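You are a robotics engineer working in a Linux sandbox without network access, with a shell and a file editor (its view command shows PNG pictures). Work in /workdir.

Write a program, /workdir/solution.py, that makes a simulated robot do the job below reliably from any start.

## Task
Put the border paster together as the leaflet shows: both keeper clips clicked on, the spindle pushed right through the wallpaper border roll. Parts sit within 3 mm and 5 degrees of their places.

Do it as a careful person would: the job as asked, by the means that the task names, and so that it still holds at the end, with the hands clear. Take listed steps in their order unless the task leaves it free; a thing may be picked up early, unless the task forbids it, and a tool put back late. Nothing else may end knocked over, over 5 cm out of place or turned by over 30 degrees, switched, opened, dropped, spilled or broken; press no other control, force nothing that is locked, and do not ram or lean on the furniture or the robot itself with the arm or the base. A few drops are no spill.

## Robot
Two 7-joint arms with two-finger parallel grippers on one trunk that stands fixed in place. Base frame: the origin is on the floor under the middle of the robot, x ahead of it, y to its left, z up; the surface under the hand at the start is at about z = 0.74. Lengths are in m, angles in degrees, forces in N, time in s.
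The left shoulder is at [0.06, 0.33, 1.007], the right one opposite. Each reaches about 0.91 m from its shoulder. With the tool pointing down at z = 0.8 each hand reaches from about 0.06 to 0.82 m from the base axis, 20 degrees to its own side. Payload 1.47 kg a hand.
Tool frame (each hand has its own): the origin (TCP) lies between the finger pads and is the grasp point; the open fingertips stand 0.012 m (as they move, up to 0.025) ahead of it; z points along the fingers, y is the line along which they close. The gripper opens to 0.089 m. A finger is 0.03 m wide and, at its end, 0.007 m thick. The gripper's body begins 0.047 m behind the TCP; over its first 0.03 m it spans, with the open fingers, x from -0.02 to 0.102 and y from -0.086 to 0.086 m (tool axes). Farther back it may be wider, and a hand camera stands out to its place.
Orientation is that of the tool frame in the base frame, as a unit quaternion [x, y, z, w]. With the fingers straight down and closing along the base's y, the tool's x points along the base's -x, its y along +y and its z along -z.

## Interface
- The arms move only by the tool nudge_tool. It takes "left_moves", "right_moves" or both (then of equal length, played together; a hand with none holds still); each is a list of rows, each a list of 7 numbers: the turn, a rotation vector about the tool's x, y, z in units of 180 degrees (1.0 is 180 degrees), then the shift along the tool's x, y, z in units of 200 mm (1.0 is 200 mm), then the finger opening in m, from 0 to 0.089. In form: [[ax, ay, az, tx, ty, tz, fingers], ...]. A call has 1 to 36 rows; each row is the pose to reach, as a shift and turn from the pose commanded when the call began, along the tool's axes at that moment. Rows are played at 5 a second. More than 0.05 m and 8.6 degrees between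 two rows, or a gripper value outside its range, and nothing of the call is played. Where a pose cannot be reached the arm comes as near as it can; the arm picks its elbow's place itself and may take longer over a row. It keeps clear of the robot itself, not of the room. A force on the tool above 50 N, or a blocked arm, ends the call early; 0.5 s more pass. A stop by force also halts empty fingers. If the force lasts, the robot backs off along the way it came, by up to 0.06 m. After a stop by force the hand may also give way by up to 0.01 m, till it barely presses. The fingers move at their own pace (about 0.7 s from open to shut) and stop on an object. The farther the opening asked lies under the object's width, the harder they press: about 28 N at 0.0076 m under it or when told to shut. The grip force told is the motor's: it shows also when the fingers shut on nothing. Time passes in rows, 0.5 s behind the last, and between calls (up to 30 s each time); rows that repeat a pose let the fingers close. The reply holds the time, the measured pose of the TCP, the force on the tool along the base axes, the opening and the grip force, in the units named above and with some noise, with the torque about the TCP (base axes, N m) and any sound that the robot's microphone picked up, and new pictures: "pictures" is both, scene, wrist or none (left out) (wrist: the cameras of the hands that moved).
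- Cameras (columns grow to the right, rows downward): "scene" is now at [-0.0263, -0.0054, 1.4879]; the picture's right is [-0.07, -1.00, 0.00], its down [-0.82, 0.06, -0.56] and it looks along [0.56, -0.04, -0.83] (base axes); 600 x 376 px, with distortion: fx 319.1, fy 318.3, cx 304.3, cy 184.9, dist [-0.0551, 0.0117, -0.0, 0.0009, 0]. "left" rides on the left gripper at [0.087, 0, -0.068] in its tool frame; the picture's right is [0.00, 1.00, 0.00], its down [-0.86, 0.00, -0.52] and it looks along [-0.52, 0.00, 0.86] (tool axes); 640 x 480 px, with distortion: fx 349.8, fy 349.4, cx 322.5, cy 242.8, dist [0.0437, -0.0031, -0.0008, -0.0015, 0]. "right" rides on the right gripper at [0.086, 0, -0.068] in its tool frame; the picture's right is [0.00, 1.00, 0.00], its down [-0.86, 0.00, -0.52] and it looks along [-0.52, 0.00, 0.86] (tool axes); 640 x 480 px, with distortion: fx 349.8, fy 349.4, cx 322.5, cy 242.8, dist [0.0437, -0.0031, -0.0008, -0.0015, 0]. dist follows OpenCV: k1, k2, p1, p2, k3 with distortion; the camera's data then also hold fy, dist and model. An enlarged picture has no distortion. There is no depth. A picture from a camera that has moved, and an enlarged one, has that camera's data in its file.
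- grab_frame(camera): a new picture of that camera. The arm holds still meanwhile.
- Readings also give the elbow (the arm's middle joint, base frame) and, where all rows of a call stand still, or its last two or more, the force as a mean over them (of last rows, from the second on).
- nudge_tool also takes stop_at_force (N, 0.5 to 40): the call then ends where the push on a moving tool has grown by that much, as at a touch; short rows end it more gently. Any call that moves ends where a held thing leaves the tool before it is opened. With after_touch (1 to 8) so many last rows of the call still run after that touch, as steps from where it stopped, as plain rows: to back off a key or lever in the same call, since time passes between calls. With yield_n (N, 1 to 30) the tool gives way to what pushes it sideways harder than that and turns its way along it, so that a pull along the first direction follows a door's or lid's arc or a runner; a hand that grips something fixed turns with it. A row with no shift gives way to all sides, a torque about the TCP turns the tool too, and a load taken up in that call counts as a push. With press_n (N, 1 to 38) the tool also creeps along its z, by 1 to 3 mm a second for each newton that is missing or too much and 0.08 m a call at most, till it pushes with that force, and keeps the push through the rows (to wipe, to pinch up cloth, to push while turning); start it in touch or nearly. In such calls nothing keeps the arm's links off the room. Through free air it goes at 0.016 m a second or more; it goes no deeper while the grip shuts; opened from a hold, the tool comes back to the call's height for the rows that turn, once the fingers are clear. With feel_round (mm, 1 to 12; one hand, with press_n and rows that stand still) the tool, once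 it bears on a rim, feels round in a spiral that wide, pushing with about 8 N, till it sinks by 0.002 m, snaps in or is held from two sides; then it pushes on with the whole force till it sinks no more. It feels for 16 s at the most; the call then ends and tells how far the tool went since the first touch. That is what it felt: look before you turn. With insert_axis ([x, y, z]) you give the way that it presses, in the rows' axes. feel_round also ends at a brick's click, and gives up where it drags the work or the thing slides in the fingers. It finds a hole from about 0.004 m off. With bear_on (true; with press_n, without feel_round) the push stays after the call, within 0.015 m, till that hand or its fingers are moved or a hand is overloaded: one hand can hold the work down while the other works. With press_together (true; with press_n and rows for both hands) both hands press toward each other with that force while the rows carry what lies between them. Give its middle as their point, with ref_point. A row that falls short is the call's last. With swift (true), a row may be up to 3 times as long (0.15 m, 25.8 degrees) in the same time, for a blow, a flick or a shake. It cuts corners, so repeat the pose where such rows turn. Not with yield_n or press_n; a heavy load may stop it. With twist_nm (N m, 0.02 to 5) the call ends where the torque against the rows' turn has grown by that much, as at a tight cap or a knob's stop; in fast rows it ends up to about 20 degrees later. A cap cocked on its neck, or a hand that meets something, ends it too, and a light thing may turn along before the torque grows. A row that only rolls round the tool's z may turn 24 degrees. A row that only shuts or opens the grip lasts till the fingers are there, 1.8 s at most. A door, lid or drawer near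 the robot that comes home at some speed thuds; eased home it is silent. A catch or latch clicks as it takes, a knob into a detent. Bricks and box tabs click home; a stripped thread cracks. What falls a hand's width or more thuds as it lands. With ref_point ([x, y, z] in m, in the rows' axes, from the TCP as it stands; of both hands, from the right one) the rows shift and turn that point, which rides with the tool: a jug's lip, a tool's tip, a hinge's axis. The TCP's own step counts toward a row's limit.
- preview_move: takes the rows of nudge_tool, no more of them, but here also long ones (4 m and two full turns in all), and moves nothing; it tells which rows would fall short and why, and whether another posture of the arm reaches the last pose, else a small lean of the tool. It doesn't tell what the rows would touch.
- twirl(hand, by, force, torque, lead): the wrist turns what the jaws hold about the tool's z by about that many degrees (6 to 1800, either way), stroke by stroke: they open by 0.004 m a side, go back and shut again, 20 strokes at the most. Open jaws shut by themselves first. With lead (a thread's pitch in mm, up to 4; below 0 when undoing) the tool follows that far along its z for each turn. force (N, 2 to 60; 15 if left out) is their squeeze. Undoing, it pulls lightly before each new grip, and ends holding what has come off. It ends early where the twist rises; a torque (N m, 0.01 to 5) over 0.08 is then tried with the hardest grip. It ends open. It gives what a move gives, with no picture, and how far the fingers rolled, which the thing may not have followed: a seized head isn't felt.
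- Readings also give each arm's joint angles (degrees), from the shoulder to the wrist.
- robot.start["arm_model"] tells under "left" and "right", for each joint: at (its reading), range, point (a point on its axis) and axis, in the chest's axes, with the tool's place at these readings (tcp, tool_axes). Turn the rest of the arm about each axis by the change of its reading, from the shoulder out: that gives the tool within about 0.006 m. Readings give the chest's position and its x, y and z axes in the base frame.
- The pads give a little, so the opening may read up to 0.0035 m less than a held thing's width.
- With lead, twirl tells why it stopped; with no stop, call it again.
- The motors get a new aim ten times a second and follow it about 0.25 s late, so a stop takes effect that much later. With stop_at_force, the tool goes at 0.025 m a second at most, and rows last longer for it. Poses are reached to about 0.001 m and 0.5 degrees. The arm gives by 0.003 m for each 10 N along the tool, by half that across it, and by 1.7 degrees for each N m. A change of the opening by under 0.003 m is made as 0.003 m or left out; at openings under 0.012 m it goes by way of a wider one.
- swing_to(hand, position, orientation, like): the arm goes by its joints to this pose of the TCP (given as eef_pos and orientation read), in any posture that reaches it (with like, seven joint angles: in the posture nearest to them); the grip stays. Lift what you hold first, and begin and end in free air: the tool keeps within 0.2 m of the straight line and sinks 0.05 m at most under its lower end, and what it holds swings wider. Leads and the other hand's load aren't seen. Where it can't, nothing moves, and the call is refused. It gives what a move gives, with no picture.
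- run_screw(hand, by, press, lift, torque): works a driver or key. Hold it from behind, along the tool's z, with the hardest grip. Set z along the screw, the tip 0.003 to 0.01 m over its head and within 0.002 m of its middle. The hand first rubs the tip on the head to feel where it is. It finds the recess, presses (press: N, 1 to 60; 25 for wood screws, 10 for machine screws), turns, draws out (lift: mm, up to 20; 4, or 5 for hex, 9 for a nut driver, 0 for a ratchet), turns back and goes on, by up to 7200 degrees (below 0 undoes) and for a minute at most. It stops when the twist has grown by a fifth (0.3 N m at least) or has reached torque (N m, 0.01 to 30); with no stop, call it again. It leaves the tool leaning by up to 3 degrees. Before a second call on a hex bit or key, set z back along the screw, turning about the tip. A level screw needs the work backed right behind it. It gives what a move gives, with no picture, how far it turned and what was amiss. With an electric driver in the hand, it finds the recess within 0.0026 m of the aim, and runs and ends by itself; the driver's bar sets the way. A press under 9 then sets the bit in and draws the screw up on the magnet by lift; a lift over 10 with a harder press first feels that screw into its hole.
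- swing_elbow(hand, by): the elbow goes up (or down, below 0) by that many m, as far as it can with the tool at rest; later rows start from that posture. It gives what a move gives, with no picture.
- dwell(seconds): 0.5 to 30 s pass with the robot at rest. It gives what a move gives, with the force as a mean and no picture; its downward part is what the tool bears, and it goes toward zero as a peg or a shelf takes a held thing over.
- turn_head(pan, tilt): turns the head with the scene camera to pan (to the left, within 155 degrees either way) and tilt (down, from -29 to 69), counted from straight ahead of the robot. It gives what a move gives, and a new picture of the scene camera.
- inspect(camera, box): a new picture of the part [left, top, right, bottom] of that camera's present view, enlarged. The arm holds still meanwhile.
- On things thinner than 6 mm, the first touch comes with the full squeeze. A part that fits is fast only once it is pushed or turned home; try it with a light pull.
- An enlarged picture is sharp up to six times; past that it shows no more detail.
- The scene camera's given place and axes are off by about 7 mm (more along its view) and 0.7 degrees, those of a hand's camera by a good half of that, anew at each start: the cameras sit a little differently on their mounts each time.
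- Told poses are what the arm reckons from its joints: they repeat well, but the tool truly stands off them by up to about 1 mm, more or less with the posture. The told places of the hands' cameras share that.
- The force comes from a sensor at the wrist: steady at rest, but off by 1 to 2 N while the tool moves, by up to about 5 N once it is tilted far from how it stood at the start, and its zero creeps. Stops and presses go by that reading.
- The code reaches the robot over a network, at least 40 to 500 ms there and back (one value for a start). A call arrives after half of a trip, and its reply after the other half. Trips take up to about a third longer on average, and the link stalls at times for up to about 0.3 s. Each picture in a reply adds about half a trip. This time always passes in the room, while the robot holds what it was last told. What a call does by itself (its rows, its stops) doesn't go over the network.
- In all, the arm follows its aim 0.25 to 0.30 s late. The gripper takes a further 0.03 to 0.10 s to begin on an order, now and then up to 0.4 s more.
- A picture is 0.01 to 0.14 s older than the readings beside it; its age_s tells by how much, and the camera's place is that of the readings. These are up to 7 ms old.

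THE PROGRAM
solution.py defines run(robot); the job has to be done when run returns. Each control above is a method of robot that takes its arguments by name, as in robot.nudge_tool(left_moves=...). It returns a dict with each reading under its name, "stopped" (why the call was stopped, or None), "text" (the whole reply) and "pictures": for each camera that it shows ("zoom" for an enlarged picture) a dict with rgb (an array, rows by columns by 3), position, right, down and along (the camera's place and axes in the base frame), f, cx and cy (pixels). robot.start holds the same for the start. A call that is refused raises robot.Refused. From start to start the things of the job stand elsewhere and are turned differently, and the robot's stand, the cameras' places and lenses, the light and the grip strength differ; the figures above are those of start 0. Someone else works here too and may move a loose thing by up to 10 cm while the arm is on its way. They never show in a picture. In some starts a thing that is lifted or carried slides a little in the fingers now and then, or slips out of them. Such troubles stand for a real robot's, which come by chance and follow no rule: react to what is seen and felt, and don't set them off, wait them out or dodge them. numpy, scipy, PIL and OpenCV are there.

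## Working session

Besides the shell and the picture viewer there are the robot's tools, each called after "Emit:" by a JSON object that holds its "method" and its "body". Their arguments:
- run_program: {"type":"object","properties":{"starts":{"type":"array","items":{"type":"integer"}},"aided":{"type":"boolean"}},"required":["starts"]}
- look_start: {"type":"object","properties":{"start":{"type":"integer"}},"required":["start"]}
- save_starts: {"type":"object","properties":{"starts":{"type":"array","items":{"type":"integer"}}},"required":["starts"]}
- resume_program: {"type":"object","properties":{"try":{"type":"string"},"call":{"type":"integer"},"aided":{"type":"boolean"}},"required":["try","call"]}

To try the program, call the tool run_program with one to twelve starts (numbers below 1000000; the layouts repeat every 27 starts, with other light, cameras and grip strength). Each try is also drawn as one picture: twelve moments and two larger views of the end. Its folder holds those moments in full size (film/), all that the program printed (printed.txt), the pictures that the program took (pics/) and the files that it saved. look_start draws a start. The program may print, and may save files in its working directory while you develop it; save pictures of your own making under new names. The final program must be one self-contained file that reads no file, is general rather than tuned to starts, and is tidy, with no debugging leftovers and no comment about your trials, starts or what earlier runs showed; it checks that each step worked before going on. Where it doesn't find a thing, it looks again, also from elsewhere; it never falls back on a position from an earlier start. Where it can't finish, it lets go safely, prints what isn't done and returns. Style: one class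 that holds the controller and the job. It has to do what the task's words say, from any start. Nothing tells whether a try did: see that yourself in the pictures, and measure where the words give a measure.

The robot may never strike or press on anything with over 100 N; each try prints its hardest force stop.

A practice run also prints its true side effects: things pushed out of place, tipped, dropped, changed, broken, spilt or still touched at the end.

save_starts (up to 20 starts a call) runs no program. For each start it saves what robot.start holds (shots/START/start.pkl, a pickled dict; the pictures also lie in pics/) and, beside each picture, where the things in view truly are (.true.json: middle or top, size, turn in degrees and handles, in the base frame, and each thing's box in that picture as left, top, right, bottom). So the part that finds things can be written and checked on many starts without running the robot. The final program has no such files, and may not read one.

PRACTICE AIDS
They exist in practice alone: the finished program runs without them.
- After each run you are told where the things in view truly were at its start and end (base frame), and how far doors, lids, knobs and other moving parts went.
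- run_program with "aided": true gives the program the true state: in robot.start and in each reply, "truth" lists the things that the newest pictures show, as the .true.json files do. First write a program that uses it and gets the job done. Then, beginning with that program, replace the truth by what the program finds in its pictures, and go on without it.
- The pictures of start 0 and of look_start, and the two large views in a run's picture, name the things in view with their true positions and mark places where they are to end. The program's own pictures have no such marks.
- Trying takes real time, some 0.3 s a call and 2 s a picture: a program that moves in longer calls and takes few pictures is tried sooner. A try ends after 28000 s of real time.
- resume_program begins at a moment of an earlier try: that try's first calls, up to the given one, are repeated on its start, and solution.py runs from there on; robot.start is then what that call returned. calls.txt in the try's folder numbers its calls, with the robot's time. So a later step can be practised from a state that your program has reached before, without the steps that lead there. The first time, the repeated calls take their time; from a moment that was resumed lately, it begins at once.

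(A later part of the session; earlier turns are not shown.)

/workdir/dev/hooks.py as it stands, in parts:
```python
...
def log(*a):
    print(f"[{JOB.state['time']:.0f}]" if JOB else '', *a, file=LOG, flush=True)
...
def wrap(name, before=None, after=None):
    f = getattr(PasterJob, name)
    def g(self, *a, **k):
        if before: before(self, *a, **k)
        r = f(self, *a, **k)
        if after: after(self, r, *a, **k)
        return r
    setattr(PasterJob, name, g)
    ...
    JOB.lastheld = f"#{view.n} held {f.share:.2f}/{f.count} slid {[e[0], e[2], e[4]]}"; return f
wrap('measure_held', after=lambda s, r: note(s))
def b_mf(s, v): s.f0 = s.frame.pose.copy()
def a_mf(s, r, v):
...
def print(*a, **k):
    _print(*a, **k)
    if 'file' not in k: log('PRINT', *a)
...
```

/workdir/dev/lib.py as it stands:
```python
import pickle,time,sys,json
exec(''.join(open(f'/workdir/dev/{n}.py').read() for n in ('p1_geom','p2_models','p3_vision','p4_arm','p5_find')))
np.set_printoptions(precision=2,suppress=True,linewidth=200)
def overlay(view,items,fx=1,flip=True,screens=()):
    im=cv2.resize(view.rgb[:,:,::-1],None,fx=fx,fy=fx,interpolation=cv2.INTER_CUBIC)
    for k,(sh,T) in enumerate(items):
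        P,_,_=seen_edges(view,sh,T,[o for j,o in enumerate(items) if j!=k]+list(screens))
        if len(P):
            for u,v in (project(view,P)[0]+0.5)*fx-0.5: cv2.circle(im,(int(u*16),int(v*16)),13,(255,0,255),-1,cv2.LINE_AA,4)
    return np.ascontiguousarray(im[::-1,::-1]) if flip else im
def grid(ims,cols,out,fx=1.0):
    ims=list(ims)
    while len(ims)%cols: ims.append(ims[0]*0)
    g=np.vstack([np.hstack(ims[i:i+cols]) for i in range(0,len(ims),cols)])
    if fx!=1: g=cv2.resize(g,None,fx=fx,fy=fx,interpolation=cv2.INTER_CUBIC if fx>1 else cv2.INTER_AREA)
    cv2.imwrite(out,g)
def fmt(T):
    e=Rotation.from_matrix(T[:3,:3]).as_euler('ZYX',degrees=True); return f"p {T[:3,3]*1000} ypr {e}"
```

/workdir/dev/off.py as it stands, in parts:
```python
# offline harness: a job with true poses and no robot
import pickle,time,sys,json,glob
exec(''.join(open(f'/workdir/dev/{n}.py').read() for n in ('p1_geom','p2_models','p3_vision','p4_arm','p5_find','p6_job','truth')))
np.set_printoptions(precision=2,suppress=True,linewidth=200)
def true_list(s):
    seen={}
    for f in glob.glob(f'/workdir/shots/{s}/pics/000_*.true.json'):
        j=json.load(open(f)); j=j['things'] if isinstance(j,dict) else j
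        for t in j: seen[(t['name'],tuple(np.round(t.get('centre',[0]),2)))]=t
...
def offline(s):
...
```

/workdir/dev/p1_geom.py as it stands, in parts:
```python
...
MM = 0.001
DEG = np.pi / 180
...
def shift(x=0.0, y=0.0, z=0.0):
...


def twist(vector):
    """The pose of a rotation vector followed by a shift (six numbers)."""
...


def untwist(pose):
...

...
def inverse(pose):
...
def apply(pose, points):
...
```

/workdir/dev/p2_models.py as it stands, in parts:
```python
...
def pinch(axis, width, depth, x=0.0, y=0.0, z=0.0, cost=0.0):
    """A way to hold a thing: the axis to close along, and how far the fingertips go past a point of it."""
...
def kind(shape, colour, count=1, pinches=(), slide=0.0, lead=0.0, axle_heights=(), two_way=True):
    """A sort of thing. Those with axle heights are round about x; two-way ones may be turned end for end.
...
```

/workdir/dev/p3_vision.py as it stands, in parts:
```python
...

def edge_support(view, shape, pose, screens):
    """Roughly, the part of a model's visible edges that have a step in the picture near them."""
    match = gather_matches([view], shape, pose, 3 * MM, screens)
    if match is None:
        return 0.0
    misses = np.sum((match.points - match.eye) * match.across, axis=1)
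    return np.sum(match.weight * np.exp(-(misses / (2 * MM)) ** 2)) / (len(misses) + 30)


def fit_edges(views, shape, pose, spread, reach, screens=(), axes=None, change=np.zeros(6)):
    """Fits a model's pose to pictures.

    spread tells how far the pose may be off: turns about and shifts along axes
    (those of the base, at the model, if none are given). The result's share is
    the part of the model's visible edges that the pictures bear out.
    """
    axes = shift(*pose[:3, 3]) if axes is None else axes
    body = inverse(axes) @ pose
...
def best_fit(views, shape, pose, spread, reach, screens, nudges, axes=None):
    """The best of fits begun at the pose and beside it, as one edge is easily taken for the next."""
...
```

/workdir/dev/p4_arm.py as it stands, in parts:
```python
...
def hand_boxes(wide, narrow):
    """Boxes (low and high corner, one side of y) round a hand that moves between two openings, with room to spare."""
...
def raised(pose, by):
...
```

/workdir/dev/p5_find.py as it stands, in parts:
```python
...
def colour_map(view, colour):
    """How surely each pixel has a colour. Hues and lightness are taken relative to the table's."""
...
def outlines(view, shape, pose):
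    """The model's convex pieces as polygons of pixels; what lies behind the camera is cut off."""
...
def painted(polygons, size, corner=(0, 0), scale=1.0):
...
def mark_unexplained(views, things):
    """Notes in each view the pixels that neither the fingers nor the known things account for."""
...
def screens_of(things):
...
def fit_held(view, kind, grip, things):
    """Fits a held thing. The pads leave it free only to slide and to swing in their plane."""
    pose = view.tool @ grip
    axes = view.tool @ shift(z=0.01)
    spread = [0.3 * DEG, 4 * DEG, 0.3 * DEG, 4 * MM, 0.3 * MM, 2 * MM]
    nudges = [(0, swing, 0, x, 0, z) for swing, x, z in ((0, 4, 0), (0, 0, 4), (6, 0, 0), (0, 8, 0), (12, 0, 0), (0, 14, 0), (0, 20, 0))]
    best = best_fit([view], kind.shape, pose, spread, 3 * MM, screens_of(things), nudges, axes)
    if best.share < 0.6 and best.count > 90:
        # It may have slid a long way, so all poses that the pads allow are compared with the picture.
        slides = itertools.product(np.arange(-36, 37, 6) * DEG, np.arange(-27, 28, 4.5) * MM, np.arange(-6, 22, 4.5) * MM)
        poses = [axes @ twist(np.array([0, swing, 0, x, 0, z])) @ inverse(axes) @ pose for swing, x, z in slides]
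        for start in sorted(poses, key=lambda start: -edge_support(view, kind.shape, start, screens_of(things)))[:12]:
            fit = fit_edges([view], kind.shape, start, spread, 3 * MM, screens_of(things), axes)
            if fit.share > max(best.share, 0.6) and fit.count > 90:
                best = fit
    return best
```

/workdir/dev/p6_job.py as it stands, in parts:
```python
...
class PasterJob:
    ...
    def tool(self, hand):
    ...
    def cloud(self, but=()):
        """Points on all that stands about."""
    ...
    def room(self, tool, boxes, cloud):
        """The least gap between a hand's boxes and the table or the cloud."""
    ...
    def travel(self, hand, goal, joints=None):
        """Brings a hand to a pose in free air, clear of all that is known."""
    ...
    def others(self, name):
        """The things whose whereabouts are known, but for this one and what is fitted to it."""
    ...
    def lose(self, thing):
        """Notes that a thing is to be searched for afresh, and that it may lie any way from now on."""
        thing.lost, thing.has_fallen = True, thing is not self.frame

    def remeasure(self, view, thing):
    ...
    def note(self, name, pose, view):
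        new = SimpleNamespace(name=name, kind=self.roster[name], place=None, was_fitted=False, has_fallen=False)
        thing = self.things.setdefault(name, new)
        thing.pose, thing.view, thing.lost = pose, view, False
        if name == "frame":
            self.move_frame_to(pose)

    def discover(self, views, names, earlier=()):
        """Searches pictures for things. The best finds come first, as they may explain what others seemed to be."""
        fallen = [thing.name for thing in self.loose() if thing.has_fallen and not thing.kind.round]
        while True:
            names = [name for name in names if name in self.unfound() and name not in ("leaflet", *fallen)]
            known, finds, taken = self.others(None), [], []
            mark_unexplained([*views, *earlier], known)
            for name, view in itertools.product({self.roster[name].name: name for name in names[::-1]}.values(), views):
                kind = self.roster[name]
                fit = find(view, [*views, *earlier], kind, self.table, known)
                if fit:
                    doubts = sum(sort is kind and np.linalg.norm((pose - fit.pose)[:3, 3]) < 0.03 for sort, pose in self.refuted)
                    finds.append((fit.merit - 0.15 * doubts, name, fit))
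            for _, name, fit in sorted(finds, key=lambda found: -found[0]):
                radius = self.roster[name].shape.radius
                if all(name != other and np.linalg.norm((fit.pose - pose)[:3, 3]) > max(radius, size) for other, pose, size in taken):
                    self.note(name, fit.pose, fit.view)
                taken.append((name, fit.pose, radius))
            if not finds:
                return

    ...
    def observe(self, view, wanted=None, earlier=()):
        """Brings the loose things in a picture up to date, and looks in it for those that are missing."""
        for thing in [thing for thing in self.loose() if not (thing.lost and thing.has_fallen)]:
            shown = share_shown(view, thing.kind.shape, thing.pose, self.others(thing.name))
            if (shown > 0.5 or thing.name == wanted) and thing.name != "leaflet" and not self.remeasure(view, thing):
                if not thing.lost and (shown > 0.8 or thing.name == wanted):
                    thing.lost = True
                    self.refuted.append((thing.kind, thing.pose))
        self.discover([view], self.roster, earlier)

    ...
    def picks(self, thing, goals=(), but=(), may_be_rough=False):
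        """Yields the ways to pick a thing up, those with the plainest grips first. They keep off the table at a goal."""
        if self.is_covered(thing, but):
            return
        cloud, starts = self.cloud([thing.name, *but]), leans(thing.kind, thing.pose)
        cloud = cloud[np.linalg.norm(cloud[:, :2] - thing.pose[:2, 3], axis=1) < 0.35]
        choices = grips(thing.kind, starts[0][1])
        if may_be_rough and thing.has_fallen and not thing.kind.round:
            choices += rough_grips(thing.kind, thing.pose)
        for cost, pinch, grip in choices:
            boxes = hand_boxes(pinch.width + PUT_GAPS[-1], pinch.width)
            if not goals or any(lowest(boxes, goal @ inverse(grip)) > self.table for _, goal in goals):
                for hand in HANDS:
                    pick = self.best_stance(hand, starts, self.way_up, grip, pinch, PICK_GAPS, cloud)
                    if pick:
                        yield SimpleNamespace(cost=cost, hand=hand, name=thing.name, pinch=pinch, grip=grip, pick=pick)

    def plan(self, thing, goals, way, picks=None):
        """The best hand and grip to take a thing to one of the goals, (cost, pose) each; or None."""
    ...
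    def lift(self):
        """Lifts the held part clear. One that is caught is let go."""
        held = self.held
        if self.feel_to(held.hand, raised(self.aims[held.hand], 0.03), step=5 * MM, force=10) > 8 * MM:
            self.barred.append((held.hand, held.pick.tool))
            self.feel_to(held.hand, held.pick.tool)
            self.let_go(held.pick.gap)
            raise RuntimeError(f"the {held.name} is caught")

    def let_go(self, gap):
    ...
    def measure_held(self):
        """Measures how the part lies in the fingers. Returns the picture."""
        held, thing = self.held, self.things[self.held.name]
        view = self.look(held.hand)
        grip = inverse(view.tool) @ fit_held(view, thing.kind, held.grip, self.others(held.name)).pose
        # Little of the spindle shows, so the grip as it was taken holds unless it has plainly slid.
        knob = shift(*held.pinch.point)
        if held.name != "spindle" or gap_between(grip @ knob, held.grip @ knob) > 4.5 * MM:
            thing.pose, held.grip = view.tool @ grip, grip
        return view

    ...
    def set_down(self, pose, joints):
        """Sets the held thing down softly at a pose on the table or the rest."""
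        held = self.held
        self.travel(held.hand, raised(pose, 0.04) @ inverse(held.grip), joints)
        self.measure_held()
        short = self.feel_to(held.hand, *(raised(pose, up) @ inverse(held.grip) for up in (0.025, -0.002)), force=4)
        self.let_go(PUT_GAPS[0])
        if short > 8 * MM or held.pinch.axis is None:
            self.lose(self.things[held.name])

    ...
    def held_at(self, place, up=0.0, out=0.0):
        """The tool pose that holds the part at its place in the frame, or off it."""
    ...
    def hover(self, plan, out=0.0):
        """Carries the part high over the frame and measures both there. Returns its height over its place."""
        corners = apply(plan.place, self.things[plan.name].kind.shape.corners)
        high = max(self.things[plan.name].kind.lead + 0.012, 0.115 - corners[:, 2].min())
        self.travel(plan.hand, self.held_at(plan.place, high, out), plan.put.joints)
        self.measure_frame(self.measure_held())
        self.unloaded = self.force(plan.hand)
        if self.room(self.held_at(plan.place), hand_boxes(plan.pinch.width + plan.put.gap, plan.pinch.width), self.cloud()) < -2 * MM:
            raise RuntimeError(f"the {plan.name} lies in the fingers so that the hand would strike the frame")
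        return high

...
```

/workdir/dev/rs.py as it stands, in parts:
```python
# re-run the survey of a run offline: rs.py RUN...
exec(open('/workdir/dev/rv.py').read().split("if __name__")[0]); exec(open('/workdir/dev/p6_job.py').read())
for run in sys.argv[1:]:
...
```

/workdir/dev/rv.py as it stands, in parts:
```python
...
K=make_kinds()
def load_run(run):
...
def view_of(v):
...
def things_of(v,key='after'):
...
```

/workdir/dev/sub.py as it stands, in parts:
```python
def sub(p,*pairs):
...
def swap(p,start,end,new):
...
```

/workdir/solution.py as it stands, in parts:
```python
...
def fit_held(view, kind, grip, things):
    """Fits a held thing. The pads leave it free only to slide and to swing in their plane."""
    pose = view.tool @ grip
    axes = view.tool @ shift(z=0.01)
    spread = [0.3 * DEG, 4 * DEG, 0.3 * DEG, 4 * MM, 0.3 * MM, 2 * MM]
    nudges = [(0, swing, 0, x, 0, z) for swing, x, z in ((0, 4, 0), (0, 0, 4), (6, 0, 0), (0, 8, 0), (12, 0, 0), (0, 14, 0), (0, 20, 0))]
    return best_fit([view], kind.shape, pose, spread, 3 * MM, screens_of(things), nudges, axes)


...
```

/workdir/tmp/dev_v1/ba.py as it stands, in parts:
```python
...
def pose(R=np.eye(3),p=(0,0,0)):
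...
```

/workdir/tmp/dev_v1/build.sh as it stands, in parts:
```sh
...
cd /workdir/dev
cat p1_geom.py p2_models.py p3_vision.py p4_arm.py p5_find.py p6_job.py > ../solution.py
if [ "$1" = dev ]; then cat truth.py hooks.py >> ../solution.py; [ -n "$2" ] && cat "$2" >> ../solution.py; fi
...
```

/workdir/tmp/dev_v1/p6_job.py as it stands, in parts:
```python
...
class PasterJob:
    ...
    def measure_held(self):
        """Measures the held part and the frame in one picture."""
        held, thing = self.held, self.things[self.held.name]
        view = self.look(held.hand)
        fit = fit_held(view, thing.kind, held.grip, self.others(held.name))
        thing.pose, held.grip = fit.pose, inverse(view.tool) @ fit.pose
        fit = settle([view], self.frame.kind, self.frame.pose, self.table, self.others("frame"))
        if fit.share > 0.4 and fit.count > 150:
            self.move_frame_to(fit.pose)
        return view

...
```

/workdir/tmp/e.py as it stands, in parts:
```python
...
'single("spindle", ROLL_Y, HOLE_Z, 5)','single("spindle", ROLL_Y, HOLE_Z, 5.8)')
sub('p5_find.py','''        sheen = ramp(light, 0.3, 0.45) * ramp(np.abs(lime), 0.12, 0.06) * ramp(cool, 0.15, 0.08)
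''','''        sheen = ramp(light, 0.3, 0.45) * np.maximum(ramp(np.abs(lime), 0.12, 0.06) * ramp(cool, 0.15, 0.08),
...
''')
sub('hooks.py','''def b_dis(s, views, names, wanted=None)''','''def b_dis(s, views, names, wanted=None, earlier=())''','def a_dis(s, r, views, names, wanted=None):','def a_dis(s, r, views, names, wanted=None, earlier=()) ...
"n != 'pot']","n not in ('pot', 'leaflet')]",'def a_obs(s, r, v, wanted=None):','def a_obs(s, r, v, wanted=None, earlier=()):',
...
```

View /workdir/tmp/v.png

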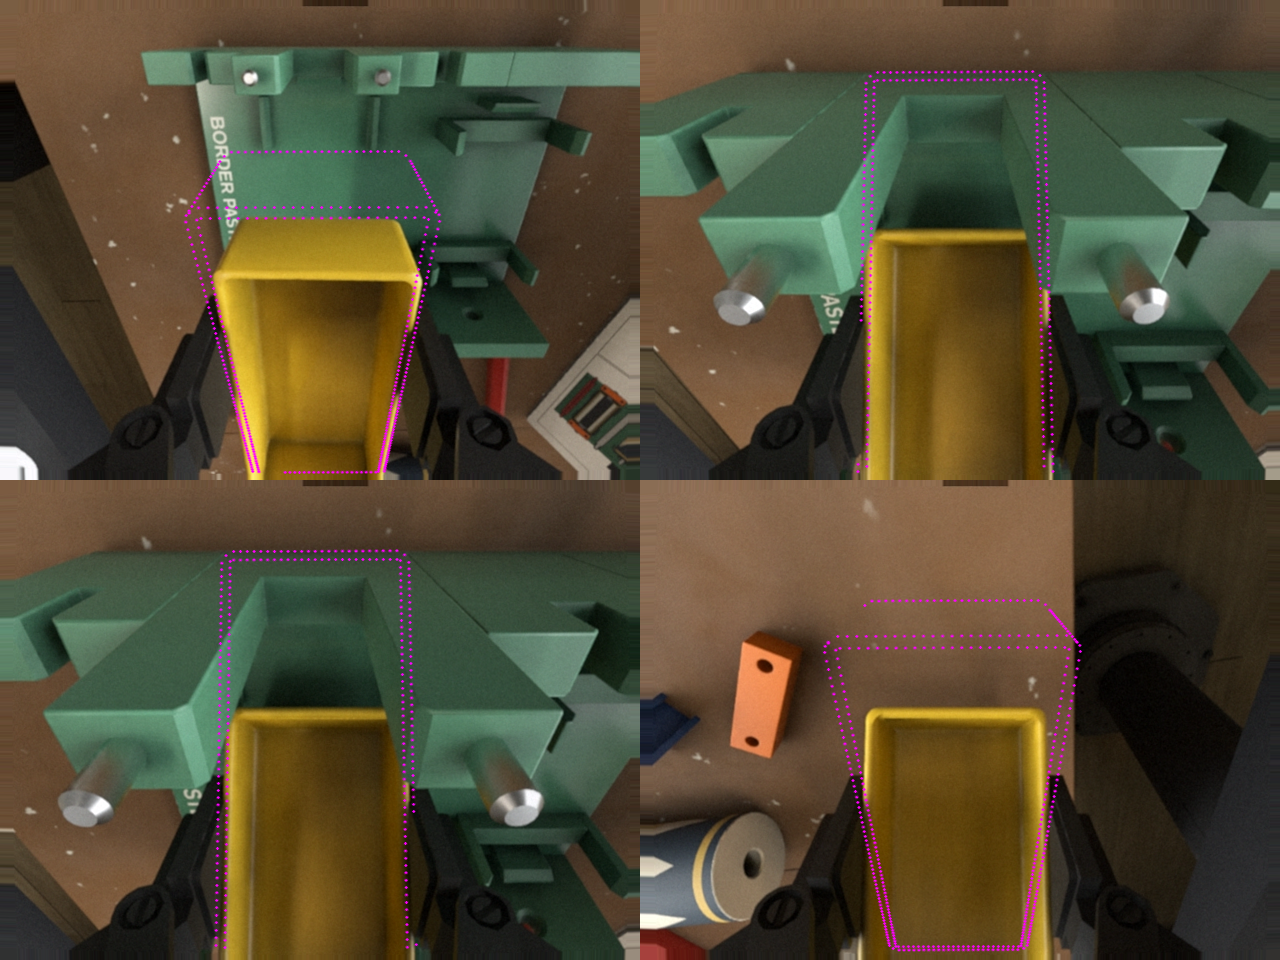

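```bash
cd /workdir && cat > tmp/t152.py <<'E'
import sys; sys.argv=['x']
exec(open('/workdir/dev/rv.py').read())
V=load_run('024_start152'); g=V[48]['held'][1]; ims=[]; kind=K['trough']
for n in (48,50,57,70):
    v=V[n]; T=things_of(v,'before'); view=view_of(v); t0=time.time(); th=[x for k,x in T.items() if k!='trough' and not x.lost]
    axes=view.tool@shift(z=.01); pose=view.tool@g
    mark_unexplained([view],th); ev=cv2.resize(np.float32((colour_map(view,kind.colour)-0.5)*view.free),None,fx=.25,fy=.25,interpolation=cv2.INTER_AREA)
    S=list(itertools.product(np.arange(-48,49,6)*DEG,np.arange(-45,46,4.5)*MM,np.arange(-6,22,4.5)*MM))
    P=[axes@twist(np.array([0,s,0,x,0,z]))@inverse(axes)@pose for s,x,z in S]
    sc=np.array([np.sum(ev*painted(outlines(view,kind.shape,p),ev.shape,scale=.25)) for p in P]); o=np.argsort(-sc)[:12]; t1=time.time()
    F=[fit_edges([view],kind.shape,P[i],[0.3 * DEG, 4 * DEG, 0.3 * DEG, 4 * MM, 0.3 * MM, 2 * MM],3*MM,screens_of(th),axes) for i in o]
    for f,i in list(zip(F,o))[:12:2]:
        e=untwist(inverse(axes)@f.pose@inverse(g)@shift(z=.01)); print(n,round(sc[i]),round(f.share,2),f.count,e[3:]/MM,e[1]/DEG//1,round(t1-t0,1))
    f=max(F,key=lambda f:f.share)
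    ims.append(overlay(view,[(K['trough'].shape,f.pose)],1,False))
grid(ims,2,'/workdir/tmp/v.png')
E
python3 tmp/t152.py
```

```text
48 1220 0.32 299 [-28.06   0.02  -0.49] -5.0 0.2
48 1218 0.48 306 [-31.3   -0.08  -0.36] 1.0 0.2
48 1217 0.33 312 [-28.78  -0.04   1.83] -2.0 0.2
48 1213 0.28 301 [-27.57  -0.2    0.99] -7.0 0.2
48 1212 0.21 289 [-27.34  -0.03  -1.41] -12.0 0.2
48 1211 0.49 293 [-31.48  -0.02  -0.59] -5.0 0.2
50 1227 0.38 122 [14.8  -0.05 -2.25] -25.0 0.2
50 1227 0.17 103 [ 8.69  0.08 -1.44] -24.0 0.2
50 1227 0.61 130 [18.63  0.17  7.77] -30.0 0.2
50 1227 0.41 123 [8.42 0.01 3.17] -30.0 0.2
50 1227 0.31 134 [-4.95  0.14 -5.2 ] -30.0 0.2
50 1227 0.43 102 [ 3.23  0.19 -0.95] -30.0 0.2
57 1242 0.51 86 [12.07 -0.12 -2.87] -30.0 0.2
57 1242 0.37 114 [10.22  0.08  2.64] -37.0 0.2
57 1242 0.53 91 [12.81 -0.04 -5.11] -26.0 0.2
57 1242 0.72 111 [19.95 -0.08  1.75] -31.0 0.2
57 1242 0.45 91 [12.97  0.11  3.62] -39.0 0.2
57 1242 0.4 93 [ 5.48  0.1  -1.67] -38.0 0.2
70 1240 0.41 235 [-26.38  -0.02  -6.97] -27.0 0.2
70 1223 0.34 253 [-30.25  -0.03  -6.  ] -19.0 0.2
70 1220 0.34 210 [-26.45  -0.05  -5.49] -37.0 0.2
70 1219 0.29 254 [-26.91   0.02  -6.72] -18.0 0.2
70 1215 0.24 277 [-32.16  -0.02  -5.79] -1.0 0.2
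70 1207 0.31 243 [-22.34  -0.02  -6.05] -24.0 0.2
```

View /workdir/tmp/v.png

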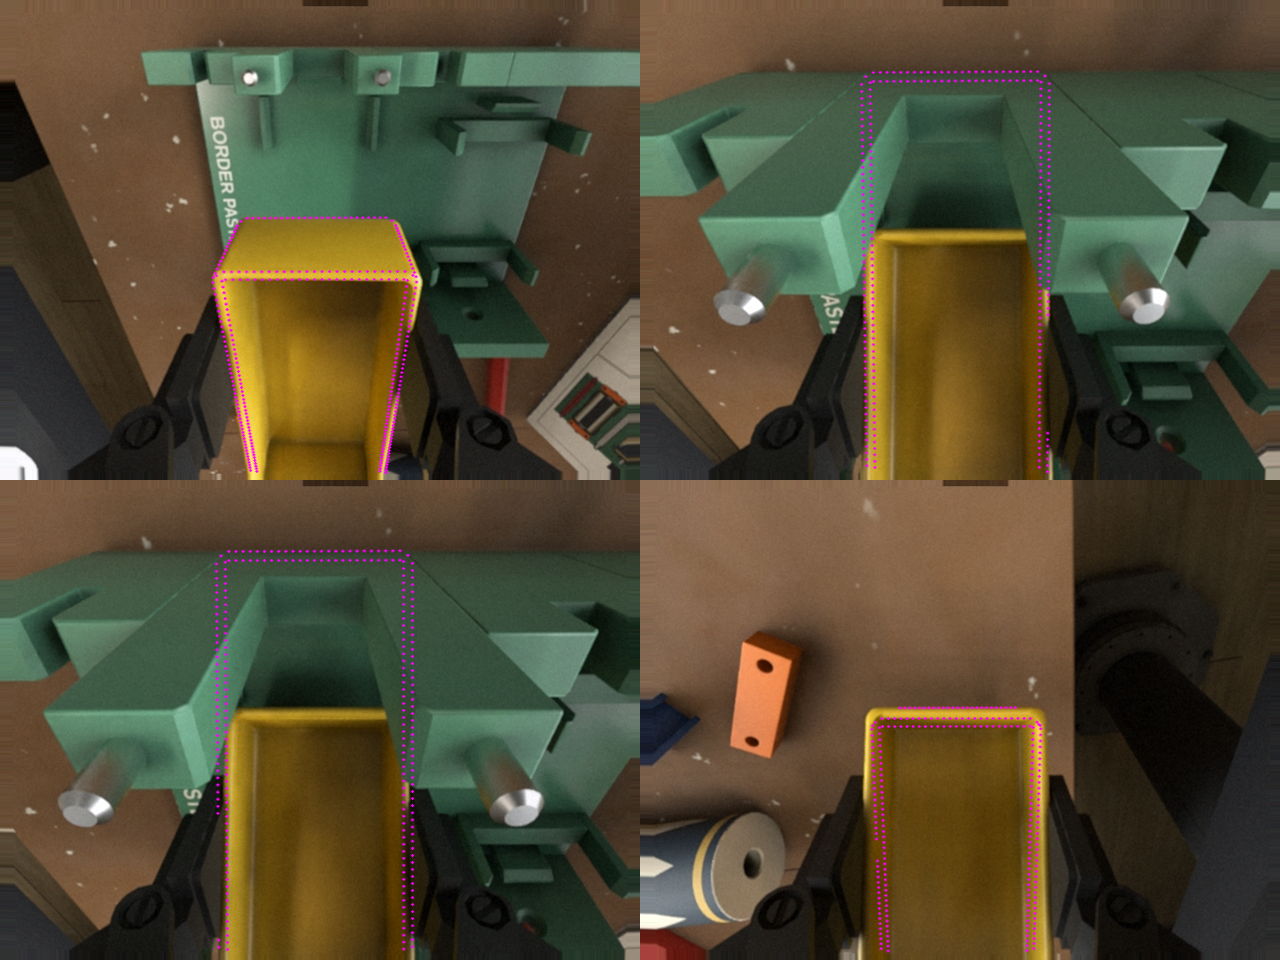

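```bash
cd /workdir && python3 - <<'E'
exec(open('/workdir/dev/sub.py').read())
swap('p5_find.py', '    best = best_fit([view], kind.shape, pose, spread, 3 * MM, screens_of(things), nudges, axes)', None, '''    return best_fit([view], kind.shape, pose, spread, 3 * MM, screens_of(things), nudges, axes)
''')
swap('p3_vision.py', 'def edge_support(', 'def fit_edges(views', '')
sub('p6_job.py',
'        thing.lost, thing.has_fallen = True, thing is not self.frame\n', '        thing.lost, thing.mishaps = True, thing.mishaps + (thing is not self.frame)\n',
'was_fitted=False, has_fallen=False)', 'was_fitted=False, mishaps=0)',
'if thing.has_fallen and not thing.kind.round]', 'if thing.mishaps and not thing.kind.round]',
'if not (thing.lost and thing.has_fallen)]', 'if not (thing.lost and thing.mishaps)]',
'if may_be_rough and thing.has_fallen and', 'if may_be_rough and thing.mishaps and',
'''        """Lifts the held part clear. One that is caught is let go."""
        held = self.held
''', '''        """Lifts the held part clear. One that is gripped amiss or is caught is let go."""
        held, thing, planned = self.held, self.things[self.held.name], self.held.grip
        self.measure_held()
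        offset, held.grip = np.linalg.norm((held.grip @ inverse(planned))[:3, 3]), planned
        if (held.is_astray or offset > 6 * MM) and held.pinch.axis is not None and thing.mishaps < 2:
            self.let_go(held.pick.gap)
            self.lose(thing)
            raise RuntimeError(f"the {held.name} was gripped amiss")
''',
'''        grip = inverse(view.tool) @ fit_held(view, thing.kind, held.grip, self.others(held.name)).pose
''', '''        fit = fit_held(view, thing.kind, held.grip, self.others(held.name))
        grip, held.is_astray = inverse(view.tool) @ fit.pose, fit.share < 0.5 and fit.count > 60
''',
'''        self.travel(held.hand, raised(pose, 0.04) @ inverse(held.grip), joints)
''', '''        self.travel(held.hand, raised(pose, 0.055) @ inverse(held.grip), joints)
''',
'(0.025, -0.002)), force=4)', '(0.04, -0.002)), force=4)',
'if short > 8 * MM or held.pinch.axis is None:', 'if short > 8 * MM or held.is_astray or held.pinch.axis is None:',
'''        corners = apply(plan.place, self.things[plan.name].kind.shape.corners)
        high = max(self.things[plan.name].kind.lead + 0.012, 0.115 - corners[:, 2].min())
''', '''        thing = self.things[plan.name]
        high = max(thing.kind.lead + 0.012, 0.115 - apply(plan.place, thing.kind.shape.corners)[:, 2].min())
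''',
'''        if self.room(self.held_at(plan.place), hand_boxes(plan.pinch.width + plan.put.gap, plan.pinch.width), self.cloud()) < -2 * MM:
            raise RuntimeError(f"the {plan.name} lies in the fingers so that the hand would strike the frame")
''', '''        room = self.room(self.held_at(plan.place), hand_boxes(plan.pinch.width + plan.put.gap, plan.pinch.width), self.cloud())
        if room < -2 * MM or (plan.is_astray and thing.mishaps < 2):
            raise RuntimeError(f"the {plan.name} has slid in the fingers")
''')
sub('off.py', 'has_fallen=False', 'mishaps=0,was_fitted=False')
sub('hooks.py', "wrap('measure_held', after=lambda s, r: note(s))", "wrap('measure_held', after=lambda s, r: note(s))\nwrap('lift', after=lambda s, r: log('  at lift', s.lastheld))")
E
grep -n "has_fallen" dev/*.py; python3 dev/rv.py 024_start149 264 267 276 285 2>&1 | tail -1; python3 -c "
import pickle
print([v['n'] for v in pickle.load(open('runs/024_start149/views.pkl','rb')) if 255<v['n']<300])"
```

```text
dev/rs.py:8:    for t in job.things.values(): t.has_fallen=False
[260, 264, 267, 270, 273, 276, 279, 282, 285, 293, 295, 298]
```

```bash
cd /workdir; cat dev/build.sh; wc -l dev/p*.py; ls runs | tail -5
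```

```text
#!/bin/bash
# build.sh [dev [extra]]
cd /workdir/dev
cat p1_geom.py p2_models.py p3_vision.py p4_arm.py p5_find.py p6_job.py > ../solution.py
if [ "$1" = dev ]; then cat truth.py hooks.py >> ../solution.py; [ -n "$2" ] && cat "$2" >> ../solution.py; fi
python3 -m py_compile ../solution.py && wc -l ../solution.py
   171 dev/p1_geom.py
   137 dev/p2_models.py
   186 dev/p3_vision.py
   261 dev/p4_arm.py
   433 dev/p5_find.py
   976 dev/p6_job.py
  2164 total
024_start146
024_start147
024_start149
024_start152
024_start154
```

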